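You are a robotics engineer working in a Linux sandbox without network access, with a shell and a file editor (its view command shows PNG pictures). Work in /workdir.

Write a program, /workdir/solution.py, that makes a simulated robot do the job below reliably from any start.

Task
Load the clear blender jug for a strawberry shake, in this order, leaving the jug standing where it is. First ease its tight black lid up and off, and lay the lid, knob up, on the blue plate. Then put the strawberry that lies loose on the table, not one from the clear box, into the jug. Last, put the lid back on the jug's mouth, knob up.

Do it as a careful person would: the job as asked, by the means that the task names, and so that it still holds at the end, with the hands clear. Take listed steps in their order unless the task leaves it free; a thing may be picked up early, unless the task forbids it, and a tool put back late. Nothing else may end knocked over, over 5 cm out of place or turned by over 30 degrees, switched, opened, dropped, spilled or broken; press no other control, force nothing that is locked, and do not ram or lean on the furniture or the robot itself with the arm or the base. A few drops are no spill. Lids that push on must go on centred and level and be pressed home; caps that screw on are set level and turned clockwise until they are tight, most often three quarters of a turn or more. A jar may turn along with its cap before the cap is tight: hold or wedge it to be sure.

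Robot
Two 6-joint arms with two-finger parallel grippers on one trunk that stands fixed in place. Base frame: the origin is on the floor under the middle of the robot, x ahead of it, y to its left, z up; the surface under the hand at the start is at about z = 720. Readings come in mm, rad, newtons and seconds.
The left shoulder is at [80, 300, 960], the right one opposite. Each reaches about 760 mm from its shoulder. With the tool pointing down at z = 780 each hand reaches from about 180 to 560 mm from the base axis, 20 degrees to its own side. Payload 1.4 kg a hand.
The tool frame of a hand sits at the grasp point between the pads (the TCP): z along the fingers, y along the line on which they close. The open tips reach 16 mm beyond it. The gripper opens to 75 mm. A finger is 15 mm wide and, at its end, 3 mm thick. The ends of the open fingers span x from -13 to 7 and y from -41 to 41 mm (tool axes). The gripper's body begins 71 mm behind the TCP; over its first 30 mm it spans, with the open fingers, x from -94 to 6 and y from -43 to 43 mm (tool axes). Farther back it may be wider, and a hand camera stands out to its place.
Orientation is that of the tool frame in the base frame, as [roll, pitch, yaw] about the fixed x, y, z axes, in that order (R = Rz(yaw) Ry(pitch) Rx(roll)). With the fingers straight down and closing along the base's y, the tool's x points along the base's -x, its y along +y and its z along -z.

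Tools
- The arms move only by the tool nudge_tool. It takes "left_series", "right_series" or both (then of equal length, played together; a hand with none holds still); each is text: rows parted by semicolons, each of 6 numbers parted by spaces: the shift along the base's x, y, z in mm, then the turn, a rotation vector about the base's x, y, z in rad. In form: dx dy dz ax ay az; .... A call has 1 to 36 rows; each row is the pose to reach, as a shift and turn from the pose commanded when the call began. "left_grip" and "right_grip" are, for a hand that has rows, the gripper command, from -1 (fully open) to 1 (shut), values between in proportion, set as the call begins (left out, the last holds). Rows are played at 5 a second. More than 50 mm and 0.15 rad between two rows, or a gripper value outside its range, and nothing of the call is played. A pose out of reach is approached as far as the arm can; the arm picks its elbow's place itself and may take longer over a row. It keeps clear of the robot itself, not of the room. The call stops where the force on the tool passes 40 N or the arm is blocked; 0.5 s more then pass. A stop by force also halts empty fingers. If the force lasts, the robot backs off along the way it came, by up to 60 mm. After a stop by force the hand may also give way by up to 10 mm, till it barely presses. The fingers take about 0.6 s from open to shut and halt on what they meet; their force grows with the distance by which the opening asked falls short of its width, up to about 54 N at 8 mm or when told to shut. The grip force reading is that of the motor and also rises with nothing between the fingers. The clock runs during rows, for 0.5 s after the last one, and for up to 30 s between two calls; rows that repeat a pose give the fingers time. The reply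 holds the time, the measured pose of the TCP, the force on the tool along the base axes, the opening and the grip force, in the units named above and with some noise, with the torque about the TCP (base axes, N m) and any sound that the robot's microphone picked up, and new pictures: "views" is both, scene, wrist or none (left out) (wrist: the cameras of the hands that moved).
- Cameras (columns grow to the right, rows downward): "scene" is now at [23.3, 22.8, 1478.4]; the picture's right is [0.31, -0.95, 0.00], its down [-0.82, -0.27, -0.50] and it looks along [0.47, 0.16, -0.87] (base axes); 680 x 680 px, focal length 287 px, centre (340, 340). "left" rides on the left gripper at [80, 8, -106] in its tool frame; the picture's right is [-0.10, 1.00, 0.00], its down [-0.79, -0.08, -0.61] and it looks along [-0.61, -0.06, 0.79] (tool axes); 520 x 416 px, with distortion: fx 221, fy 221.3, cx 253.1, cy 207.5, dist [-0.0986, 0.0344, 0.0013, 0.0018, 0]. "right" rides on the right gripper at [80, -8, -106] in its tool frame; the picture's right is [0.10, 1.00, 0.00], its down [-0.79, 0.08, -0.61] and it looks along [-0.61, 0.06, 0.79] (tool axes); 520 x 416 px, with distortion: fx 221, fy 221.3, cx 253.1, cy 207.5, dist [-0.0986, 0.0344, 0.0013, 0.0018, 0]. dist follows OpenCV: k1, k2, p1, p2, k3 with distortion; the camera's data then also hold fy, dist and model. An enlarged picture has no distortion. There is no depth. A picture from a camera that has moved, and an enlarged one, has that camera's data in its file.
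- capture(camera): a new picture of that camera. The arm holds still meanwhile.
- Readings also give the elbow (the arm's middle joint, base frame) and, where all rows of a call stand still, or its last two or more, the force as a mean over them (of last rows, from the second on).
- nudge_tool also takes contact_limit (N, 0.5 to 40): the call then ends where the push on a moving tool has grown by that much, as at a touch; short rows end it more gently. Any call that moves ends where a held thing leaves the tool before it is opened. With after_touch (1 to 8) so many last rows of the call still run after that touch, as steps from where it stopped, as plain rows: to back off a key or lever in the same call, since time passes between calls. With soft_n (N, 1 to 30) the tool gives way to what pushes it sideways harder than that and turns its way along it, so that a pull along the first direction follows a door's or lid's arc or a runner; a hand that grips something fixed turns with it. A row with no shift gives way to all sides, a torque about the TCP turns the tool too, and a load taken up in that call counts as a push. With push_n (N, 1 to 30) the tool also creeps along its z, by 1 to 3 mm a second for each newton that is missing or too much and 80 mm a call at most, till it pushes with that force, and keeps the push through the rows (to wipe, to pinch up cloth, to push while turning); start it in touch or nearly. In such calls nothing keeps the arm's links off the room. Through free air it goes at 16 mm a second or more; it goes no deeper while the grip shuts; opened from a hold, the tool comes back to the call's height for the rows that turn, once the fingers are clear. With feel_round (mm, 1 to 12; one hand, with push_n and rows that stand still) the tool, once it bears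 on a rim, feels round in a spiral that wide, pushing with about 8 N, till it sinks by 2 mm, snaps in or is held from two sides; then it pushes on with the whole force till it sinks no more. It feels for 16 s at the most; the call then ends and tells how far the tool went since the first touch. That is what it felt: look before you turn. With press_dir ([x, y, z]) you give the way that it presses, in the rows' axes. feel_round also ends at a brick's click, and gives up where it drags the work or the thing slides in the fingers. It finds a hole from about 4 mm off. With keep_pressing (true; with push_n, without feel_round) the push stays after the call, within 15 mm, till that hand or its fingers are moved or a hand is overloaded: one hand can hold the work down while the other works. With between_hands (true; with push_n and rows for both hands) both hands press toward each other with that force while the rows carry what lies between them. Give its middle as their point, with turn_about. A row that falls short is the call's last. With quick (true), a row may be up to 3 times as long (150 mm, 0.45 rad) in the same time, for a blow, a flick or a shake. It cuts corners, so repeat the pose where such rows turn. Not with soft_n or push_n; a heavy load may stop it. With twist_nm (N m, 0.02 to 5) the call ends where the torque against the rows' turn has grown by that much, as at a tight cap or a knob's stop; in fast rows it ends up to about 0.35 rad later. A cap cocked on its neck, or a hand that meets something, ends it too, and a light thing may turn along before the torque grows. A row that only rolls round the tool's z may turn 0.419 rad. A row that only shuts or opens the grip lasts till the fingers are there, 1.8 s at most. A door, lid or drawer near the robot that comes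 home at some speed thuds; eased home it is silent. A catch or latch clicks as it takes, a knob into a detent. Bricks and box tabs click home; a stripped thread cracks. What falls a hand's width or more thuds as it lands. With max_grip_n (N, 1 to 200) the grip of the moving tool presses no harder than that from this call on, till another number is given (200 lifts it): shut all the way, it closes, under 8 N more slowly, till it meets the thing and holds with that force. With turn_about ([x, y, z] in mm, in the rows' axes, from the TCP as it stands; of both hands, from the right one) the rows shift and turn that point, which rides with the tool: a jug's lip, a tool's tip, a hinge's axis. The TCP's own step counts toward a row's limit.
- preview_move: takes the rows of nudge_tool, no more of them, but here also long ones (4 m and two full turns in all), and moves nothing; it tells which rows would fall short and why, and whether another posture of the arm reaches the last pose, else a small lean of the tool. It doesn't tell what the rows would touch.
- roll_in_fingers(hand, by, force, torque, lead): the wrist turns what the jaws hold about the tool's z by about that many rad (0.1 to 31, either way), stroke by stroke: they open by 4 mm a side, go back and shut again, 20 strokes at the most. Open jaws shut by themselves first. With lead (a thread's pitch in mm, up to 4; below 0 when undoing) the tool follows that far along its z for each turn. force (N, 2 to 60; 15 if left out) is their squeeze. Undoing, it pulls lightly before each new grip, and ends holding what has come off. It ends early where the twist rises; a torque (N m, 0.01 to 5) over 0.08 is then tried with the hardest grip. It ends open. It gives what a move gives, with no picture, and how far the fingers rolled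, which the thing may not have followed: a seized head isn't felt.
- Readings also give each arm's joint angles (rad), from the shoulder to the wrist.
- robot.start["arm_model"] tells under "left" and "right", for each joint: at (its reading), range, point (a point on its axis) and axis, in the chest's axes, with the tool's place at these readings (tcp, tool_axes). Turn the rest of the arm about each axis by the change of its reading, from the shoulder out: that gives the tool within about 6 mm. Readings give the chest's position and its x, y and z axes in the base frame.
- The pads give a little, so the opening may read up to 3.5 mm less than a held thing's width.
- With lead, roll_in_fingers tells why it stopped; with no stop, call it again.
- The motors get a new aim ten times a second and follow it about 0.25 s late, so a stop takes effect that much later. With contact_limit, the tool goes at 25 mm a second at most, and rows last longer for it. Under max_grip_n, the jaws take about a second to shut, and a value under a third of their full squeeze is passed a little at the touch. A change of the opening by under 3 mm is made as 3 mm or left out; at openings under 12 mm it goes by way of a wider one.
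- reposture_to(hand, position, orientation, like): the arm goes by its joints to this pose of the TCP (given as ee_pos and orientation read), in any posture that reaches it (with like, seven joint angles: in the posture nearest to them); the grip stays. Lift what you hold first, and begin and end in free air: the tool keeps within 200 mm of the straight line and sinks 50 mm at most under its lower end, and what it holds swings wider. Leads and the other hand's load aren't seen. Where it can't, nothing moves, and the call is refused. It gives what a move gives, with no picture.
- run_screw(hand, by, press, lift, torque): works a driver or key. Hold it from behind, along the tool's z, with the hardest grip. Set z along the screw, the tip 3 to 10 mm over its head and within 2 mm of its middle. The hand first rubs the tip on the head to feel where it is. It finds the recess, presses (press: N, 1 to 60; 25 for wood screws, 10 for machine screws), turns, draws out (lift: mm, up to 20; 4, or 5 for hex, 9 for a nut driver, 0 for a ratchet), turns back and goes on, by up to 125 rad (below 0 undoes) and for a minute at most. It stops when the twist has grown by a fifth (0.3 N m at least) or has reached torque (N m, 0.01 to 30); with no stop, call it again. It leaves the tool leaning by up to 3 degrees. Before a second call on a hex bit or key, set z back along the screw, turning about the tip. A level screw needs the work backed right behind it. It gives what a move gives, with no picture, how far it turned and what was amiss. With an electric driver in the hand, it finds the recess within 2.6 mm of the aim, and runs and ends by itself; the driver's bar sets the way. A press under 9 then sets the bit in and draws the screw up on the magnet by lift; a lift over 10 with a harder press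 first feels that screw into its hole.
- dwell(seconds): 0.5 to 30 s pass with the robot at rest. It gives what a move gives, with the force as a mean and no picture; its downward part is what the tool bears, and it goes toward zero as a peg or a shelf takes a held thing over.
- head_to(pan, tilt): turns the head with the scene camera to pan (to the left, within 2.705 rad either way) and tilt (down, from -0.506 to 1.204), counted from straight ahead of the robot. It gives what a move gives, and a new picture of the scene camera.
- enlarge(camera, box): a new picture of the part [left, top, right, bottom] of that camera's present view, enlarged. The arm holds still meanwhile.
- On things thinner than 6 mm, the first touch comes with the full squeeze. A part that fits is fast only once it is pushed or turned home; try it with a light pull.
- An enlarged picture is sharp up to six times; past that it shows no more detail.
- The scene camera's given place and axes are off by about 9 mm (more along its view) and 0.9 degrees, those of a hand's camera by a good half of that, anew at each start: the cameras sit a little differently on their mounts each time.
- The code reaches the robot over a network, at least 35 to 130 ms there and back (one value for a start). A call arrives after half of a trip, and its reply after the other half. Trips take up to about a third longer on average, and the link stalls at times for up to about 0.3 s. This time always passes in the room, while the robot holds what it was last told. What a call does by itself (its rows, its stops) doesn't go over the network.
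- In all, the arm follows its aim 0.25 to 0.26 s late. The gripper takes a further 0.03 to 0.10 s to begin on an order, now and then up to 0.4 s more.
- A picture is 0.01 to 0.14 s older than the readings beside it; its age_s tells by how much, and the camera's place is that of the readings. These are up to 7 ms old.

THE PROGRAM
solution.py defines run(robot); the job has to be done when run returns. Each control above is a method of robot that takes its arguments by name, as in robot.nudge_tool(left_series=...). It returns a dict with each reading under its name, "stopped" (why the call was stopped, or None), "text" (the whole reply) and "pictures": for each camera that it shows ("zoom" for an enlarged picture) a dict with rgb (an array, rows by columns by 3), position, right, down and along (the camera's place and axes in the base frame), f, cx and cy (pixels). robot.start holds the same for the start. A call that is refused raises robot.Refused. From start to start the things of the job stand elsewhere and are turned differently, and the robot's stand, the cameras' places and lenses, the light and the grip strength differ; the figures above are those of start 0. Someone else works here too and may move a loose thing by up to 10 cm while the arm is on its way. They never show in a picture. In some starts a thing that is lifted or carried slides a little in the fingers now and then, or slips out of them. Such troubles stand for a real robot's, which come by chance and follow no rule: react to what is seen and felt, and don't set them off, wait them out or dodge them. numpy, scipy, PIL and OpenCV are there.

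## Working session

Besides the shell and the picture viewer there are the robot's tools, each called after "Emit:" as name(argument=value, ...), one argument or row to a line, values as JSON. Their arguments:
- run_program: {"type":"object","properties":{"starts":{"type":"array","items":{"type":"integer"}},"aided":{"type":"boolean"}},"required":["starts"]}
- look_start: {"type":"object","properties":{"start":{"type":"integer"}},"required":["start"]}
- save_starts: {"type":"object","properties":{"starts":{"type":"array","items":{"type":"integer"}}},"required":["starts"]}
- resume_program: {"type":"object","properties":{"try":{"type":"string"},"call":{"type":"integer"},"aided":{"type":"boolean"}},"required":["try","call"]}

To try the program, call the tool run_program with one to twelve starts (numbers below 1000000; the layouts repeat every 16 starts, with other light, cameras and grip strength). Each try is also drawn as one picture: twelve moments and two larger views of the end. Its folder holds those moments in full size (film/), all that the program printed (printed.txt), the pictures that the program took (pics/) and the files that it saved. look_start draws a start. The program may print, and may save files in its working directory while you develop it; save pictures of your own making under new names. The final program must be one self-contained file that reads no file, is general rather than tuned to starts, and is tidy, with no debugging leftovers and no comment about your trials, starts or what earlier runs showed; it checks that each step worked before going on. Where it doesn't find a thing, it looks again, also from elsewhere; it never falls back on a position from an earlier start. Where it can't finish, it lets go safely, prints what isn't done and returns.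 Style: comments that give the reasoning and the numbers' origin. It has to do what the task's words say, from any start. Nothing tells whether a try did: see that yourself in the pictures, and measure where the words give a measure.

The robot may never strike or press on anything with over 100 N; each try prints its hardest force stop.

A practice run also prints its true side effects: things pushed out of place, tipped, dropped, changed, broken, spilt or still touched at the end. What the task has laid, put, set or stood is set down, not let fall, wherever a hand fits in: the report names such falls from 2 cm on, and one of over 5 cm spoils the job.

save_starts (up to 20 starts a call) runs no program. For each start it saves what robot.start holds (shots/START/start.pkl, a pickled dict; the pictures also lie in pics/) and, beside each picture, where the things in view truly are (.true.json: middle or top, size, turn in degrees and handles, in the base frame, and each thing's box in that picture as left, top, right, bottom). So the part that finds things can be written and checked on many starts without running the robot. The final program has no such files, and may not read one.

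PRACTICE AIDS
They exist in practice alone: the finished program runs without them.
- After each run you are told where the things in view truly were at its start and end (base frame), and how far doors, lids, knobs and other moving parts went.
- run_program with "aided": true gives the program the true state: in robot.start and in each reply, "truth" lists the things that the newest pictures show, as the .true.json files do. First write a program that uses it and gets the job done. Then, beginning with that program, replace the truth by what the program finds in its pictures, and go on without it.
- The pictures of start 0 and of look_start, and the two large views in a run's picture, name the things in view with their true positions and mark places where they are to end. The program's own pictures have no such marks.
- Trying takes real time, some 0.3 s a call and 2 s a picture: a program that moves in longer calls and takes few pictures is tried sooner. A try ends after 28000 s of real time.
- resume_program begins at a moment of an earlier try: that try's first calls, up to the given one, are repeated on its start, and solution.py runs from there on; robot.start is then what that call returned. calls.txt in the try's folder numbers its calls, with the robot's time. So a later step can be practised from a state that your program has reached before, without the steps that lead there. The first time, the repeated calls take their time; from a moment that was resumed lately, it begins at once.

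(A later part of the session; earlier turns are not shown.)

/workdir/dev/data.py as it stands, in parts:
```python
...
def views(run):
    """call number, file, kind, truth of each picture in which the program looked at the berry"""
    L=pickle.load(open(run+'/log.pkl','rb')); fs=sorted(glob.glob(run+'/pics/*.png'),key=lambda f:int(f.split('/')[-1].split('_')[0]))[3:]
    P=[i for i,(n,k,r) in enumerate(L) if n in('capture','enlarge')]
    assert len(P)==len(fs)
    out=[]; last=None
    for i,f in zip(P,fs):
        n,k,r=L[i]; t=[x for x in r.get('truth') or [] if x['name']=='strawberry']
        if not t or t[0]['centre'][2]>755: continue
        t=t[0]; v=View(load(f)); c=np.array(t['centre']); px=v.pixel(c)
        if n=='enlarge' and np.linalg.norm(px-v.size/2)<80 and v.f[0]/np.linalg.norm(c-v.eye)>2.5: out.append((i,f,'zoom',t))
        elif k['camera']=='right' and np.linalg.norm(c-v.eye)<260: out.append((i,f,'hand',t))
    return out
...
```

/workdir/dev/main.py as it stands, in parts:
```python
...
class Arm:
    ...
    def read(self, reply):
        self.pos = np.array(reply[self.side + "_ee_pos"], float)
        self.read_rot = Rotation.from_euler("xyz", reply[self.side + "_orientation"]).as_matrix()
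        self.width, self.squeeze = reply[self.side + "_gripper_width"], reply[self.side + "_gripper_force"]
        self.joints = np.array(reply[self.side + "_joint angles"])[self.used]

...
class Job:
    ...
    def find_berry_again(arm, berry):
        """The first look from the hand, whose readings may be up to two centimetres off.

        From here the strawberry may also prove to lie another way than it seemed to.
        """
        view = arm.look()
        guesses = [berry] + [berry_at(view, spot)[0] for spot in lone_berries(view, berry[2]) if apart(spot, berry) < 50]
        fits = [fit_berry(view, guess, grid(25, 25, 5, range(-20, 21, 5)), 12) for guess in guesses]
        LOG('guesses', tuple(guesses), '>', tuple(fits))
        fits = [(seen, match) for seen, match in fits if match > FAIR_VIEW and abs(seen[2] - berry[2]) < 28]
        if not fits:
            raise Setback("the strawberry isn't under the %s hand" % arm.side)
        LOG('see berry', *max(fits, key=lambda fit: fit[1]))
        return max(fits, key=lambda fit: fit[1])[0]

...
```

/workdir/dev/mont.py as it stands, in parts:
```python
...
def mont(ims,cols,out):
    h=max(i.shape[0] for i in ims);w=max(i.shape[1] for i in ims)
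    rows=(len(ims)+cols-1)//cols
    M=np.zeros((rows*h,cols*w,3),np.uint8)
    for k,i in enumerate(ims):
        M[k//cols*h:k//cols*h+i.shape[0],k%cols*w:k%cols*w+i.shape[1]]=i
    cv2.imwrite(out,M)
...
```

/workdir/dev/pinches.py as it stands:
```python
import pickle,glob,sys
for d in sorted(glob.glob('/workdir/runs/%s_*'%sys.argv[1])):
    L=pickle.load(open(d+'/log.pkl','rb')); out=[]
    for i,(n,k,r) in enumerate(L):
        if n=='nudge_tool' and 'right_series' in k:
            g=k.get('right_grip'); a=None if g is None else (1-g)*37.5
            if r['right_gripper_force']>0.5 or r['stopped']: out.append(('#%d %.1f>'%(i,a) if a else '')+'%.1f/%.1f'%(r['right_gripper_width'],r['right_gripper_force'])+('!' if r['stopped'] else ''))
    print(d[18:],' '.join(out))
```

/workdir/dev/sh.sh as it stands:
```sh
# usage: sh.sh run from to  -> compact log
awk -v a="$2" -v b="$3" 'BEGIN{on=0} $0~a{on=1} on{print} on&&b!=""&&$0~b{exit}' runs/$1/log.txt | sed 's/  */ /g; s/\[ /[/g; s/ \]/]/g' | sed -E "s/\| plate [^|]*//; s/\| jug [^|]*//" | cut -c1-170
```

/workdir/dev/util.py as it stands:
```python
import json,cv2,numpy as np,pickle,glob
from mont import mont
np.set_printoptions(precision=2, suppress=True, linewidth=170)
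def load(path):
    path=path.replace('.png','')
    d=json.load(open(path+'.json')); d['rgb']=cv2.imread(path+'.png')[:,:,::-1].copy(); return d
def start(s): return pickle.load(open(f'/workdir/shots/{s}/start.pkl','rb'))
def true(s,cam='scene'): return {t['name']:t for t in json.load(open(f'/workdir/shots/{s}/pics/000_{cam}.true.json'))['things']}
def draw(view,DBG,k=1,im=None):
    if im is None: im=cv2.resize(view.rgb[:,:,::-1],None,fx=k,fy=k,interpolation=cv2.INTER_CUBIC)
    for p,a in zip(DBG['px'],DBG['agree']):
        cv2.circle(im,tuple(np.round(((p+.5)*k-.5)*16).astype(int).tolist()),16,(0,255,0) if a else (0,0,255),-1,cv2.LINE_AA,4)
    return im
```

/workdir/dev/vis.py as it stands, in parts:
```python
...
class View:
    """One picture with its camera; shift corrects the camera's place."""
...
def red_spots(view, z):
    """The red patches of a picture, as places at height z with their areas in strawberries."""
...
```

View /tmp/m.png

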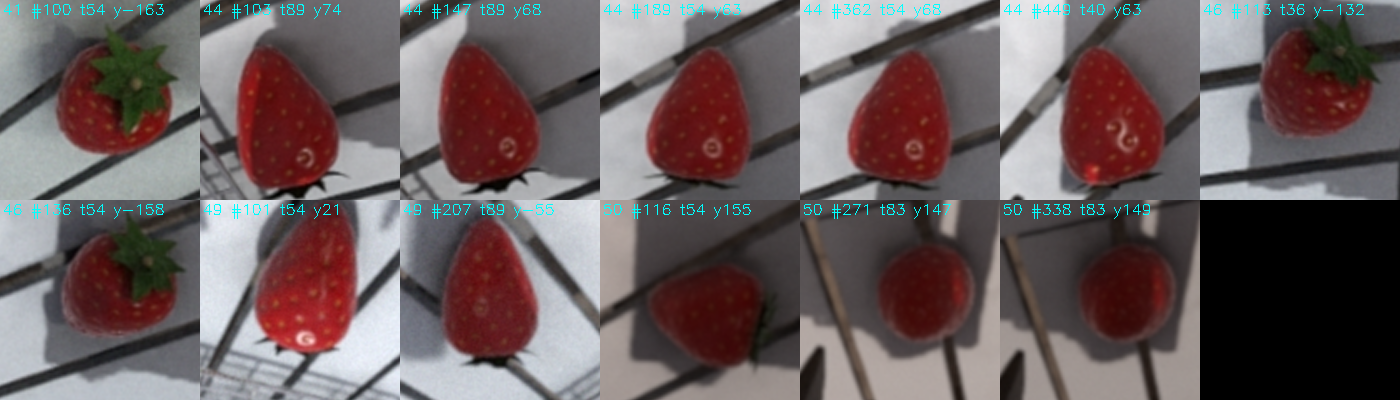

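```bash
cd /workdir; f(){ sh dev/sh.sh 049_start$1 "^handle" "" | grep "^find berry\|^see berry\|^miss\|^SET\|^DROP\|^plan\|^feel" | sed 's/see berry //; s/np.float64//g; s/find berry \[[^]]*\]/HEAD/' | tr '\n' ';' | sed 's/;SETBACK \([^;]*\);/ => \1\n\n/g' ; }; echo 50; f 50 | head -9;  echo 44; f 44 | sed -n '3,14p'; echo 49; f 49 | sed -n '3,10p'; python3 dev/pinches.py 049 | cut -c1-500
```

```text
50
HEAD [515.4 -170.9 742.] [96. 0.] 0.95;plan right [0. 0. -1.] 0.00 [0.2 0.1 -1.];[523.5 -182.6 753.1] [95.9 -0.3] 0.98;[522.9 -183. 750.1] [95.6 -0.3] 0.98;miss [4.6 1.7 50.4];[520.6 -183.2 747.5] [94.5 1.9] 0.97;miss [2.5 0.4 22.7];[518.4 -180.9 743.5] [95.9 0.] 0.88;miss [3.8 -1.8 5.5];[517.7 -180.3 745.] [95. 1.7] 0.97;miss [0.5 -1.7 -3.4];feel 44.20 [1.2, 1.1, 1.1];feel 43.90 [0.0, 0.0, 0.0] => it slipped out of the right hand

HEAD [501.6 -162.9 742.] [138. 0.] 0.65;HEAD [501.6 -162.9 742.] [138. 0.] 0.66;HEAD [516.3 -159.3 742.] [174. 0.] 0.56;HEAD [505.8 -184.9 742.] [234. 0.] 0.81;plan right [0. 0. -1.] -0.00 [0.5 0.1 -0.9];[504.9 -178.6 753.8] [154.8 -43.3] 0.86;plan right [0. 0. -1.] 0.00 [0.2 0.1 -1.];[502.2 -165.4 744.9] [143.4 -42.2] 0.63;[501.9 -162.9 746.6] [146. -41.7] 0.67;miss [5.1 -1.1 49.1];[499.5 -160.5 746.2] [147.2 -42.2] 0.62;miss [-1.2 -1.4 18.9];[502.4 -163. 743.4] [139.6 -42.1] 0.47 => the strawberry has moved

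HEAD [501.5 -162.9 742.] [138. 0.] 0.66;HEAD [501.6 -162.9 742.] [138. 0.] 0.66;HEAD [516.9 -159.6 742.] [168. 0.] 0.57;HEAD [522.7 -177.3 742.] [0. -43.] 0.81;plan right [0.2 -0. -1.] 0.00 [0.4 0.1 -0.9];[523.1 -168.3 729.9] [-6.4 -44.] 0.77;[526.8 -167.2 727.8] [-10.2 -42.8] 0.69;miss [0.1 -0. 50.8];[527.8 -162. 730.4] [0.9 -43.5] 0.64;miss [-1.1 -0. 20.];[528. -162.3 731.9] [0.3 -44.9] 0.59;miss [-1.2 0.4 9.];[527.4 -163. 730.9] [-1.8 -43.9] 0.61;miss [-0.9 -0.1 7.9];[527.6 -162.2 730.2] [2.6 -43.1] 0.59;miss [-0.6 0.3 7.4];[527.1 -162.6 730.5] [-2.4 -44.4] 0.61;miss [-0.5 0.6 7.];feel 69.00 [7.3, 6.2, 6.2] => the right fingers found no proper hold

HEAD [501.5 -162.9 742.] [138. 0.] 0.66;HEAD [501.4 -162.9 742.] [138. 0.] 0.65;HEAD [518.3 -159.8 742.] [162. 0.] 0.57;HEAD [505.7 -184.8 742.] [234. 0.] 0.81;plan right [0. 0. -1.] -0.00 [0.5 0.1 -0.9];[504.8 -177.5 750.8] [153.3 -41.8] 0.88;plan right [0. 0. -1.] -0.00 [0.2 0.1 -1.];[502.8 -165.3 742.2] [143.5 -40.9] 0.68;[506.7 -163.4 740.5] [143.6 -39.7] 0.61;miss [4.3 -1. 48.3];[505.8 -162.9 740.6] [149.1 -41.1] 0.53 => the strawberry has moved

HEAD [501.4 -163. 742.] [138. 0.] 0.66;HEAD [501.5 -162.9 742.] [138. 0.] 0.66;HEAD [516.5 -159.4 742.] [174. 0.] 0.56;HEAD [506.2 -184.2 742.] [234. 0.] 0.81;plan right [0. 0. -1.] -0.00 [0.5 0.1 -0.9];[504.9 -177.7 751.9] [154.6 -42.] 0.86;plan right [0. 0. -1.] -0.00 [0.2 0.1 -1.];[502.6 -165.8 744.] [144.3 -41.1] 0.63;[505.6 -163.8 742.1] [146.2 -40.6] 0.63;miss [4.6 -1.1 50.4];[501.2 -162. 745.7] [144.7 -41.1] 0.53;miss [1. 0.6 19.9];[501.7 -161.2 741.3] [141.6 -41.1] 0.47;miss [-0.9 0.1 -0.6];feel 43.20 [0.6, 1.0, 0.3];feel 42.50 [1.5, 1.2, 1.7];DROP 2 => dropped on purpose
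44
HEAD [564.3 -244.6 742.] [66. 0.] 0.86;plan right [0.2 0.3 -0.9] 0.43 [0.4 0.4 -0.8];[588.8 -245.4 741.8] [81.3 -0.6] 0.62;[587.1 -253.6 746.9] [78.4 -2.7] 0.53;miss [-1.9 2.8 43.8];[588.8 -242.9 738.9] [69.6 -1.2] 0.53;miss [4.1 0.4 24.];[587.2 -248.4 742.1] [79.7 -1.3] 0.56;miss [3.4 0.2 12.5];[588.4 -240.4 737.6] [62.4 -1.4] 0.64;miss [7.3 0.3 11.3];[587.9 -241.8 737.9] [62.6 -1.7] 0.51;miss [5.3 0.3 4.4];[588.1 -239.5 737.4] [60.8 -1.8] 0.50;miss [4.3 -0.3 -0.2];feel 49.60 [0.4, 0.4, 0.6];feel 49.00 [2.6, 2.2, 2.5];feel 48.40 [0.0, 0.0, 0.1];feel 45.50 [0.5, 0.1, 0.0] => it slipped out of the right hand

HEAD [552.5 -244.2 742.] [60. 0.] 0.88;plan right [0.1 0.2 -1.] 0.00 [0.6 0.2 -0.8];[574.2 -250.1 745.4] [73.1 -1.] 0.71;[572.4 -254.5 747.6] [74.8 -2.6] 0.60;miss [-1.1 -0.1 45.5];[575.2 -245. 739.5] [70. -0.9] 0.68;miss [3.3 0.2 20.9];[574.6 -246.2 741.] [64.9 -1.3] 0.47;miss [-3. -0.7 -2.4];feel 42.30 [1.0, 1.1, 0.5];feel 41.50 [1.7, 1.9, 1.8];DROP 2 => dropped on purpose

HEAD [488.8 -212.6 742.] [60. -43.] 0.95;plan right [0. 0. -1.] 0.00 [0.3 0.1 -1.];[505.3 -213.7 756.6] [59.7 -43.7] 0.77;[504.6 -216.6 759.8] [61.1 -42.5] 0.69;miss [5.5 3.4 45.9];[504. -216.4 756.6] [59.1 -44.1] 0.64;miss [-0.6 -0.4 19.7];[503.5 -215.9 754.5] [60.8 -45.] 0.67;miss [-2.5 -0.9 -2.2];feel 40.60 [0.8, 0.3, 0.1] => the right fingers found no proper hold

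HEAD [487.6 -211.5 742.] [60. -43.] 0.95;plan right [0. 0. -1.] 0.00 [0.3 0.1 -1.];[502.4 -211.8 759.4] [62.8 -43.9] 0.68;[502. -214.6 760.2] [63.7 -44.9] 0.70;miss [2.8 4.8 47.1];[503.3 -214.2 755.4] [61.2 -42.7] 0.71;miss [-0.8 1.1 25.];[503.2 -214.2 752.] [60.1 -43.7] 0.69;miss [0.6 -0.4 3.];feel 41.80 [0.9, 0.9, 0.1];feel 40.90 [1.1, 1.3, 1.3];feel 40.60 [0.0, 0.2, 0.0] => it slipped out of the right hand

HEAD [483.9 -210.1 742.] [66. -43.] 0.94;plan right [0. 0. -1.] 0.00 [0.3 0.1 -1.];[501.5 -211.3 757.5] [61.1 -43.8] 0.80;[501.5 -212.1 756.6] [63. -41.6] 0.71;miss [4.2 2.7 49.5];[501. -213.7 756.2] [61.8 -44.] 0.74;miss [1. 1.7 19.8];[500.4 -212.6 751.9] [64. -43.8] 0.71;miss [-0.3 -1.3 3.8];feel 42.60 [0.4, 0.1, 0.3];feel 41.80 [0.3, 0.6, 0.0];feel 39.70 [0.7, 0.7, 0.4];feel 39.10 [1.7, 1.0, 1.7];feel 38.90 [0.0, 0.0, 0.1] => it slipped out of the right hand

HEAD [481.2 -209. 742.] [66. -43.] 0.94;plan right [0. 0. -1.] 0.00 [0.3 0.1 -1.];[498.1 -209.7 758.3] [64.7 -43.8] 0.77;[498.8 -210.4 755.4] [66. -41.] 0.71;miss [1.8 2.8 48.8];[498.1 -212.1 755.2] [64.8 -43.6] 0.71;miss [2.6 3.1 22.2];[497.6 -211.8 752.9] [67. -44.2] 0.69;miss [1.2 0.7 2.6];feel 42.00 [1.4, 1.5, 1.7];feel 41.80 [0.0, 0.0, 0.0] => it slipped out of the right hand

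49
HEAD [602.8 -137.8 742.] [18. -43.] 0.92;plan right [0.5 0.3 -0.8] -2.11 [0.7 0.3 -0.6];[592.3 -129.9 742.4] [-1.6 -43.] 0.67;[592.9 -129.4 737.2] [-0.1 -43.] 0.73;miss [-3. -2.1 38.8];[598.7 -121.8 729.5] [6.9 -43.2] 0.68;miss [0.2 -4.9 46.1];[604.3 -120.3 729.3] [4.3 -43.7] 0.67;miss [-4.4 -2.2 0.7];[604. -120.6 728.9] [3.8 -43.7] 0.69;miss [-8.7 -2.9 1.5];[605.3 -119.4 728.3] [3.4 -44.9] 0.71;miss [-7.6 -3.3 2.2];[605. -118.9 728.5] [4.2 -44.9] 0.74;miss [-1.8 -1.7 1.7];feel 58.90 [0.4, 0.6, 0.0];feel 55.80 [0.5, 0.6, 0.2];feel 53.00 [0.6, 0.1, 0.3];feel 49.90 [0.7, 0.7, 0.1];feel 45.90 [0.3, 0.5, 0.2];feel 41.60 [0.4, 0.1, 0.1] => the right fingers found no proper hold

HEAD [599.4 -133.6 742.] [24. -43.] 0.91;plan right [0.5 0.3 -0.8] -1.08 [0.7 0.3 -0.6];[598.8 -115.3 727.] [17.2 -0.3] 0.65;[604.2 -113.8 724.9] [9.6 -0.6] 0.62;miss [5.2 -0.8 47.9];[603.5 -114.9 728.5] [10.9 -1.] 0.56;miss [0.3 0.1 19.8];[595.8 -117.9 729.3] [23. -0.4] 0.60;miss [0.2 0.8 2.];feel 43.50 [0.4, 0.6, 0.1];feel 45.60 [0.3, 0.0, 0.0];feel 42.70 [0.3, 0.7, 0.4];feel 41.90 [1.7, 1.8, 1.7];DROP 2 => dropped on purpose

HEAD [582.9 -186.2 742.] [312. -43.] 0.91;plan right [0.3 -0.2 -0.9] -1.23 [0.5 -0.1 -0.8];[578.1 -174. 730.5] [316.7 -1.3] 0.68;[583.3 -176. 726.5] [326.3 -1.8] 0.65;miss [1.4 -1.4 46.9];[586.4 -175.9 726.8] [311.4 -1.8] 0.60;miss [1.1 -1.3 22.];[587.5 -173.2 728.5] [333.1 -1.9] 0.53;miss [-0.7 -0.5 5.];[587.6 -173.3 728.4] [332.9 -2.1] 0.58;miss [-0.6 -0.7 4.8];[586.8 -173. 728.6] [332.5 -1.9] 0.47;miss [-0.8 -0.6 4.8];[588. -174.3 728.3] [312.9 -1.7] 0.47;miss [-1. -0.6 4.5];feel 68.20 [1.0, 0.8, 0.3];feel 73.30 [0.9, 0.4, 0.5];feel 73.30 [0.4, 0.0, 0.6];feel 73.30 [0.5, 0.8, 0.8];feel 73.30 [0.7, 0.9, 0.3];feel 73.30 [0.6, 0.6, 0.1];feel 73.30 [0.6, 0.1, 0.3];feel 73.30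 [0.5, 0.0, 0.1];feel 73.30 [0.7, 0.7, 0.4];feel 73.30 [0.6, 0.2, 0.7];feel 73.30 [0.5, 0.5, 0.7];feel 73.30 [0.3, 0.6, 0.4];feel 73.30 [0.8, 0.6, 0.4];feel 73.30 [0.8, 0.2, 0.8];feel 73.30 [0.4, 0.2, 0.6];feel 73.30 [0.6, 0.1, 0.6];feel 73.30 [0.8, 0.5, 0.3];feel 73.30 [0.4, 0.8, 0.2];feel 73.30 [0.5, 0.5, 1.0];feel 73.30 [0.8, 0.7, 0.0];feel 73.30 [0.4, 0.5, 0.8];feel 73.30 [1.0, 0.5, 0.6];feel 73.30 [0.4, 0.2, 1.1];feel 73.30 [0.8, 0.3, 0.2] => the right fingers found no proper hold

HEAD [583.4 -185.5 742.] [318. -43.] 0.91;plan right [0.4 -0.3 -0.9] -1.56 [0.6 -0.2 -0.7];[582.5 -176.3 725.9] [326.5 -0.8] 0.70;[588.8 -179. 723.5] [311.2 -1.3] 0.60;miss [4.2 0.7 49.3];[590.7 -175.3 727.1] [341.7 -1.6] 0.56;miss [-2.5 -0.8 16.4];[590.8 -175.1 727.6] [319.6 -0.9] 0.50;miss [1.6 1.3 8.8];[592. -177. 726.8] [310.7 -1.1] 0.50;miss [1.5 0.4 8.5];[592.5 -178.4 726.3] [310.3 -1.2] 0.50;miss [1.6 -0.5 8.1];[590.5 -177.1 726.4] [314.5 -1.2] 0.42;miss [1.5 -0.5 7.7];feel 73.40 [0.5, 0.3, 0.4];feel 73.40 [0.5, 1.3, 0.7];feel 73.40 [0.7, 0.7, 0.7];feel 73.40 [1.1, 0.2, 1.2];feel 73.40 [0.7, 0.7, 0.3];feel 73.40 [0.4, 0.6, 0.7];feel 73.40 [0.8, 0.3, 0.6];feel 73.40 [0.4, 0.7, 0.5];feel 73.40 [0.8, 0.7, 0.4];feel 73.40 [0.5, 0.1, 0.3];feel 73.40 [0.7, 1.1, 0.7];feel 73.40 [0.8, 0.8, 0.0];feel 73.40 [1.2, 0.4, 0.3];feel 73.40 [0.9, 0.5, 0.6];feel 73.40 [0.3, 0.6, 0.8];feel 73.40 [0.4, 0.4, 0.8];feel 73.40 [0.8, 0.8, 0.3];feel 73.40 [1.0, 0.5, 0.8];feel 73.40 [1.0, 0.5, 0.9];feel 73.40 [0.6, 0.7, 0.9];feel 73.40 [0.4, 0.5, 1.1];feel 73.40 [0.9, 0.6, 1.3];feel 73.40 [0.8, 1.0, 0.5];feel 73.40 [0.4, 0.6, 1.0];feel 73.40 [0.3, 1.1, 0.4];feel 73.40 [0.8, 1.1, 1.0];feel 73.40 [0.8, 1.3, 0.6];feel 73.40 [0.9, 0.5, 0.5];feel 73.40 [1.3, 0.6, 0.6];feel 73.40 [0.3, 1.1, 0.9];feel 73.40 [0.5, 0.6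, 0.4];feel 73.40 [0.9, 0.8, 0.7];feel 73.40 [1.0, 0.7, 0.9];feel 73.40 [0.9, 0.6, 1.2];feel 73.40 [0.5, 0.6, 0.8];feel 73.40 [0.6, 1.0, 1.0];feel 73.40 [0.9, 0.7, 1.1];feel 73.40 [0.9, 1.8, 0.8];feel 73.40 [0.5, 0.5, 0.8];feel 73.40 [0.6, 0.9, 0.5];feel 73.40 [1.2, 1.1, 0.4];feel 73.40 [1.5, 0.5, 0.7];feel 73.40 [0.5, 0.5, 0.9];feel 73.40 [0.4, 0.3, 0.0];feel 73.40 [0.6, 0.8, 0.5] => the right fingers found no proper hold

start41 #84 44.5>44.4/2.1 44.4/2.1 44.4/1.8
start43 #84 44.4>44.4/1.9 44.4/1.5 44.4/2.1
start44 #87 44.5>44.4/1.7 44.4/1.7 44.4/1.7 #127 49.1>49.0/2.6 #168 42.4>42.3/1.0 #173 41.6>41.5/1.7 41.5/2.0 41.5/2.0 #213 41.0>40.6/0.8 #249 42.2>41.8/0.9 #254 41.3>40.9/1.1 #302 40.1>39.7/0.7 #307 39.3>39.1/1.7 #345 42.4>42.0/1.4 #386 41.3>40.9/0.7 #391 40.4>40.3/1.9! #428 43.6>43.2/0.7 #433 42.7>42.6/2.6! 42.6/2.3 42.6/2.3 #469 43.3>42.9/1.8 42.9/2.0 42.9/1.9
start46 #99 42.5>42.4/1.4 71.1/0.7 71.2/1.0 71.2/1.2 71.1/0.1!
start49 #85 44.4>44.2/1.1 44.2/1.2 44.2/1.2 #123 53.3>53.0/0.6 #126 50.5>49.9/0.7 #191 42.1>41.9/1.7! 41.9/2.0 41.9/1.8 71.0/1.0 #220 68.5>68.2/1.0 #223 73.2>73.3/1.0 #224 70.8>73.3/0.9 #234 70.8>73.3/0.7 #237 70.8>73.3/0.6 #241 70.8>73.3/0.6 #249 70.8>73.3/0.7 #254 70.8>73.3/0.6 #264 70.8>73.3/0.8 #267 75.0>73.3/0.6 #268 70.8>73.3/0.8 #275 70.8>73.3/0.6 #278 70.8>73.3/0.8 #281 75.0>73.3/0.9 #292 70.8>73.3/0.8 #295 75.0>73.3/1.0 #300 70.8>73.3/1.0 #308 75.0>73.3/0.7 #309 70.8>73.3/0.8 73.3/0.8 7
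start50 #85 44.4>44.2/1.2 44.2/1.2 #165 68.2>69.0/7.3 #250 43.4>43.2/0.6 #255 42.7>42.5/1.5 42.5/1.7 42.5/2.0 #286 44.4>44.2/0.8 #291 43.7>43.5/2.2! 43.5/1.7 43.5/1.7 #322 44.1>43.9/1.6 43.9/1.0 43.9/2.2 #353 44.4>44.2/1.6 44.2/1.2 44.2/1.6 44.2/0.8 44.2/1.1 44.2/0.9 44.2/1.3 44.2/1.1
```

```bash
cd /workdir; python3 - <<'EOF'
import pickle,re,glob,numpy as np
from scipy.spatial.transform import Rotation as R
np.set_printoptions(precision=1,suppress=True,linewidth=200)
def low(r,bend):
    rot=R.from_euler('xyz',r['right_orientation']).as_matrix()@bend; h=r['right_gripper_width']/2
    P=np.array([[x,s*(h+d),z] for x,z in((-3.2,14.6),(8.8,17)) for s in(1,-1) for d in (0,2)])
    return (np.array(r['right_ee_pos'])+P@rot.T)[:,2].min()
for run in ['049_start49','049_start46','049_start50','049_start44']:
    L=pickle.load(open(f'runs/{run}/log.pkl','rb')); t=open(f'runs/{run}/log.txt').read()
    g=re.search(r'gauge right \[(.*?)\] \[(.*?)\]',t); bend=R.from_rotvec(np.radians(np.array(g.group(2).split(),float))).as_matrix()
    print(run,g.group(0)); o=[]
    for i,(n,k,r) in enumerate(L):
        if n=='nudge_tool' and 'right_series' in k and 'right_grip' not in k and r['right_ee_pos'][2]<755:
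            dz=float(k['right_series'].split(';')[-1].split()[2])
            o.append('#%d by%.0f low%.0f fz%.0f'%(i,dz,low(r,bend),r['right_wrist_force'][2]))
    print(' | '.join(o))
o=[]
for f in sorted(glob.glob('runs/0[0-4]*_start*/log.txt')):
    t=open(f).read(); m=re.search(r'plan right \[(.*?)\](.*?)(feel|SETBACK|release)',t,re.S)
    if m:
        z=re.findall(r'see berry \[\s*\S+\s+\S+\s+(\S+)\s*\].*\] (\S+)',m.group(2))
        if len(z)>2: o.append('%s lean%.0f z%.0f>%.0f'%(f[5:16].replace('_start',':'),np.degrees(np.arccos(-float(m.group(1).split()[2]))),float(z[0][0]),float(z[-1][0])))
print(' | '.join(o[-70:]))
EOF
```

```text
049_start49 gauge right [  5.4   6.4 -15.1] [ 0.6 -5.1 -0.5]
#73 by-29 low730 fz2 | #75 by-23 low706 fz3 | #88 by30 low717 fz-2 | #106 by-46 low708 fz6 | #108 by-1 low708 fz7 | #110 by-2 low708 fz8 | #112 by-2 low708 fz9 | #167 by-28 low725 fz2 | #169 by-20 low708 fz3 | #194 by30 low725 fz-0 | #210 by-27 low731 fz3 | #212 by-22 low714 fz4 | #214 by-5 low714 fz7 | #216 by-5 low714 fz9 | #218 by-5 low714 fz11 | #329 by-29 low721 fz2 | #331 by-16 low713 fz4 | #333 by-9 low712 fz8 | #335 by-9 low712 fz11 | #337 by-8 low712 fz15 | #515 by-30 low723 fz3 | #517 by-17 low715 fz5 | #519 by-8 low714 fz10 | #521 by-8 low714 fz12 | #523 by-8 low714 fz16 | #540 by-28 low722 fz2 | #542 by-18 low715 fz6 | #544 by-10 low714 fz9 | #546 by-10 low714 fz14 | #548 by-10 low714 fz18 | #565 by-33 low721 fz2 | #567 by-16 low715 fz5 | #569 by-9 low714 fz9 | #571 by-9 low714 fz13 | #573 by-9 low714 fz17 | #590 by-26 low724 fz2 | #592 by-20 low715 fz6 | #594 by-11 low715 fz10 | #596 by-11 low714 fz14 | #598 by-11 low714 fz19 | #616 by-28 low721 fz2 | #618 by-20 low713 fz6 | #620 by-11 low712 fz10 | #622 by-11 low712 fz14 | #624 by-10 low711 fz18 | #635 by80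 low731 fz-2
049_start46 gauge right [ 10.7 -11.9 -15. ] [ 3.3 -5.6 -2.4]
#75 by-26 low723 fz1 | #77 by5 low722 fz-2 | #79 by6 low723 fz-1 | #116 by-27 low718 fz4 | #118 by-26 low718 fz12 | #120 by-26 low718 fz23 | #122 by-26 low718 fz32 | #124 by-25 low718 fz1
049_start50 gauge right [ 4.1 -1.1  7.6] [ 1.4  2.1 -1.9]
#73 by-23 low734 fz2 | #75 by-6 low726 fz1 | #126 by-19 low732 fz1 | #155 by-31 low731 fz1 | #157 by-20 low720 fz6 | #159 by-9 low719 fz9 | #161 by-8 low718 fz13 | #163 by-7 low718 fz15 | #237 by-20 low728 fz2 | #276 by-22 low728 fz1 | #312 by-25 low727 fz1 | #343 by-20 low728 fz1
049_start44 gauge right [12.4  7.1  2.6] [-0.3  0.9  0.2]
#75 by-25 low729 fz1 | #110 by-13 low732 fz8 | #112 by-11 low726 fz10 | #114 by-4 low721 fz10 | #130 by30 low719 fz-1 | #152 by-21 low726 fz0 | #413 by-22 low738 fz1 | #415 by-3 low733 fz1 | #454 by-20 low731 fz1
012:3/ lean0 z743>742 | 012:5/ lean0 z750>745 | 012:6/ lean0 z747>742 | 016:16 lean0 z750>744 | 016:17 lean37 z731>730 | 016:18 lean0 z750>743 | 016:19 lean0 z746>741 | 016:20 lean0 z756>750 | 016:21 lean0 z751>738 | 016:22 lean0 z748>742 | 016:23 lean0 z748>744 | 016:24 lean0 z741>738 | 016:25 lean0 z749>745 | 016:26 lean0 z746>745 | 016:27 lean0 z745>745 | 019:16 lean0 z749>743 | 019:17 lean37 z730>732 | 019:18 lean0 z749>744 | 019:23 lean0 z749>744 | 019:24 lean0 z741>734 | 019:26 lean0 z747>744 | 019:28 lean0 z748>743 | 019:29 lean0 z750>744 | 019:30 lean0 z732>733 | 019:31 lean0 z750>743 | 025:17 lean37 z731>731 | 025:20 lean0 z747>746 | 025:30 lean0 z750>742 | 025:32 lean0 z748>743 | 025:33 lean37 z732>729 | 025:34 lean0 z750>742 | 025:35 lean0 z748>744 | 025:36 lean0 z747>746 | 025:37 lean0 z749>746 | 025:38 lean0 z752>744 | 025:39 lean0 z749>745 | 025:40 lean0 z743>741 | 047:41 lean0 z744>743 | 047:42 lean0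 z750>744 | 047:43 lean0 z748>745 | 047:45 lean0 z751>745 | 047:46 lean0 z748>742 | 047:47 lean0 z743>741 | 047:49 lean37 z731>729 | 047:50 lean0 z754>744 | 047:51 lean0 z748>746 | 047:52 lean0 z746>746 | 047:55 lean0 z752>745 | 049:41 lean0 z742>743 | 049:43 lean0 z749>745 | 049:44 lean0 z750>744 | 049:46 lean0 z746>742 | 049:49 lean37 z730>729 | 049:50 lean0 z753>745
```

```bash
cd /workdir; python3 - <<'EOF'
import re,glob,numpy as np
rows={}
for f in sorted(glob.glob('runs/0[1-4]*_start*/log.txt')):
    t=open(f).read(); s=int(re.search(r'start(\d+)',f).group(1))
    g=re.search(r'gauge right \[(.*?)\] \[(.*?)\] (\S+)',t); gl=re.search(r'gauge left \[(.*?)\] \[(.*?)\] (\S+)',t); m=re.search(r'plan right \[(.*?)\](.*?)(feel|SETBACK|release)',t,re.S)
    if g and m and gl:
        z=re.findall(r'see berry \[\s*\S+\s+\S+\s+(\S+)\s*\].*\] (\S+)',m.group(2))
        F=lambda x:np.array(x.split(),float).round().astype(int).tolist()
        if len(z)>2: rows[s]='%d/%d R %s %s t%s lean%.0f z%.0f>%.0f  L %s %s'%(s%16,s,F(g.group(1)),F(g.group(2)),g.group(3)[:2],np.degrees(np.arccos(-float(m.group(1).split()[2]))),float(z[0][0]),float(z[-1][0]),F(gl.group(1)),F(gl.group(2)))
for s in sorted(rows,key=lambda s:(s%16,s)): print(rows[s])
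EOF
```

```text
0/16 R [13, -3, 3] [2, 2, -1] t36 lean0 z749>743  L [13, -12, 9] [0, 3, 0]
0/32 R [4, -5, 2] [2, 1, -1] t36 lean0 z748>743  L [6, -16, 8] [0, 3, 0]
1/17 R [-4, -9, -13] [1, -5, -1] t36 lean37 z731>731  L [-5, 0, -3] [0, -1, 0]
1/33 R [-8, -13, -16] [0, -5, 0] t39 lean37 z732>729  L [-12, -4, -4] [0, -2, 0]
1/49 R [5, 6, -15] [1, -5, 0] t36 lean37 z730>729  L [1, 14, -4] [-1, -2, 0]
2/18 R [1, -9, 9] [2, 3, -2] t54 lean0 z749>744  L [3, -16, 5] [-2, 2, 2]
2/34 R [15, -12, 8] [2, 2, -2] t54 lean0 z750>742  L [14, -19, 5] [-1, 2, 1]
2/50 R [4, -1, 8] [1, 2, -2] t54 lean0 z753>745  L [3, -8, 5] [-2, 2, 2]
3/19 R [-7, 7, 0] [-2, 0, 1] t36 lean0 z746>741  L [-8, 6, -2] [-3, -1, 2]
3/35 R [2, 9, 0] [-2, 2, 1] t36 lean0 z748>744  L [3, 7, -3] [-2, -1, 2]
3/51 R [13, 6, 1] [-2, 2, 2] t36 lean0 z748>746  L [16, 5, -2] [-3, -1, 2]
4/20 R [-2, 7, 4] [2, 1, -1] t36 lean0 z747>746  L [1, 4, 2] [-1, 1, 1]
4/36 R [9, 4, 3] [2, 1, -1] t36 lean0 z747>746  L [14, 0, 1] [-1, 0, 0]
4/52 R [-2, 5, 2] [2, 1, -1] t36 lean0 z746>746  L [0, -1, 2] [-1, 0, 1]
5/21 R [1, 11, 7] [-1, 2, 1] t39 lean0 z751>738  L [2, -2, 2] [0, 1, 0]
5/37 R [5, 23, 6] [-1, 2, 1] t36 lean0 z749>746  L [7, 11, 2] [1, 0, 0]
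6/22 R [4, 21, 3] [2, 1, -1] t36 lean0 z748>742  L [5, 15, -3] [-2, 0, 1]
6/38 R [-16, 5, 3] [1, 2, -1] t36 lean0 z752>744  L [-16, 0, -2] [-2, 0, 1]
7/23 R [-6, 10, 12] [0, 5, 0] t36 lean0 z749>744  L [0, -10, 3] [1, 1, -1]
7/39 R [-14, 18, 12] [0, 5, 0] t36 lean0 z749>745  L [-8, -3, 2] [1, 1, -1]
7/55 R [-14, 7, 12] [0, 5, 0] t36 lean0 z752>745  L [-8, -13, 3] [1, 2, -1]
8/24 R [0, -18, -8] [1, -3, -1] t36 lean0 z741>734  L [-4, -14, 1] [-3, 1, 2]
8/40 R [6, -13, -8] [1, -3, -1] t36 lean0 z743>741  L [3, -8, 1] [-3, 0, 2]
9/25 R [-14, -11, -3] [0, 0, 0] t36 lean0 z749>745  L [-23, -23, 11] [1, 3, -1]
9/41 R [0, 0, -3] [0, -1, 0] t36 lean0 z742>743  L [-10, -13, 12] [1, 3, -1]
10/26 R [-11, -6, 2] [-3, 1, 2] t36 lean0 z747>744  L [-13, -15, 2] [2, 1, -1]
10/42 R [26, -10, 1] [-3, 0, 2] t36 lean0 z750>744  L [19, -21, 3] [1, 1, -1]
11/27 R [-1, 2, -2] [2, -1, -1] t36 lean0 z745>745  L [0, 2, 1] [0, 0, 0]
11/43 R [16, -10, -3] [2, -1, -1] t36 lean0 z749>745  L [15, -12, 1] [-1, 1, 1]
12/28 R [-6, -7, 2] [0, 1, 0] t36 lean0 z748>743  L [-2, -16, -4] [0, -1, 0]
12/44 R [12, 7, 3] [0, 1, 0] t36 lean0 z750>744  L [20, -1, -3] [0, -2, 0]
13/29 R [-20, 4, 8] [1, 2, -1] t45 lean0 z750>744  L [-14, -8, 5] [0, 3, 0]
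13/45 R [-12, 11, 8] [1, 3, -1] t42 lean0 z751>745  L [-8, -2, 5] [0, 3, 0]
14/30 R [3, -20, -14] [3, -5, -2] t36 lean0 z750>742  L [-3, -15, 9] [0, 3, 0]
14/46 R [11, -12, -15] [3, -6, -2] t36 lean0 z746>742  L [5, -7, 9] [0, 4, 0]
15/31 R [12, -9, -7] [0, -2, 0] t36 lean0 z750>743  L [10, -12, 3] [2, 1, -2]
15/47 R [8, -11, -8] [0, -3, 0] t36 lean0 z743>741  L [8, -18, 2] [2, 1, -2]
```

```bash
cd /workdir/dev; sed -i 's/>2.5: out/>1.7: out/' data.py; sh sh.sh 049_start43 "^DROP" "isn" 2>/dev/null; cd ..; sh dev/sh.sh 049_start43 "^DROP" "isn't" | grep -v "^right t\|^left t" | cut -c1-120; cd dev; python3 - <<'EOF'
from data import *
def files(run):
    L=pickle.load(open(run+'/log.pkl','rb')); fs=sorted(glob.glob(run+'/pics/*.png'),key=lambda f:int(f.split('/')[-1].split('_')[0]))[3:]
    return dict(zip([i for i,(n,k,r) in enumerate(L) if n in('capture','enlarge')],fs))
F=files('../runs/049_start43'); G=files('../runs/049_start50')
ims=[cv2.imread(F[i]) for i in sorted(F) if 93<i<98][:3]+[cv2.imread(G[i]) for i in sorted(G) if 96<i<101][:3]
for i in sorted(F):
    if 93<i<98: v=View(load(F[i])); print(i,[(p[:2].round().tolist(),round(z,2)) for p,z in red_spots(v,742)])
mont([cv2.resize(i,(480,480)) for i in [ims[0],ims[1],ims[2]]]+[cv2.resize(cv2.imread(G[i]),(480,480)) for i in sorted(G) if 96<i<101][-3:],3,'/tmp/m.png')
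EOF
```

```text
DROP 1
SETBACK dropped on purpose
 #94 enlarge scene | lid [479, 311, 746] t0 y-129 | strawberry [563, -207, 738] t95 y169 
foot [-0.1 -0. 0.] 0.66 0.68
handle -168.00
 #95 capture scene | lid [479, 311, 746] t0 y-129 | strawberry [563, -207, 738] t95 y169 
 #96 enlarge scene | lid [479, 311, 746] t0 y-129 | strawberry [563, -207, 738] t95 y169 
in jug 0 
 #97 enlarge scene | lid [479, 311, 746] t0 y-129 | strawberry [563, -207, 738] t95 y169 
find berry [543.2 -193.1 742.] [535.1 -194.9 742.] [198. 0.] 0.69
 #100 capture scene | lid [479, 311, 746] t0 y-129 | strawberry [563, -207, 738] t95 y169 
 #101 enlarge scene | lid [479, 311, 746] t0 y-129 | strawberry [563, -207, 738] t95 y169 
in jug 0 
 #102 enlarge scene | lid [479, 311, 746] t0 y-129 | strawberry [563, -207, 738] t95 y169 
find berry [543.2 -193.1 742.] [535.1 -194.8 742.] [198. 0.] 0.69
 #104 capture left | lid [479, 311, 746] t0 y-129 | strawberry [563, -207, 738] t95 y169 
 #106 enlarge scene | lid [479, 311, 746] t0 y-129 | strawberry [563, -207, 738] t95 y169 
in jug 0 
 #108 capture right | lid [479, 311, 746] t0 y-129 | strawberry [563, -207, 738] t95 y169 
 #110 enlarge scene | lid [479, 311, 746] t0 y-129 | strawberry [563, -207, 738] t95 y169 
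in jug 0 
find berry [557.1 -211.4 742.] [550.9 -212. 742.] [186. 0.] 0.57
SETBACK the loose strawberry isn't to be seen
94 [([589.0, -135.0], np.float64(0.03)), ([545.0, -194.0], np.float64(0.62)), ([520.0, -209.0], np.float64(0.01))]
95 [([546.0, -192.0], np.float64(0.65))]
96 [([589.0, -135.0], np.float64(0.03)), ([545.0, -194.0], np.float64(0.62)), ([520.0, -209.0], np.float64(0.01))]
97 [([589.0, -135.0], np.float64(0.03)), ([545.0, -194.0], np.float64(0.62)), ([520.0, -209.0], np.float64(0.01))]
```

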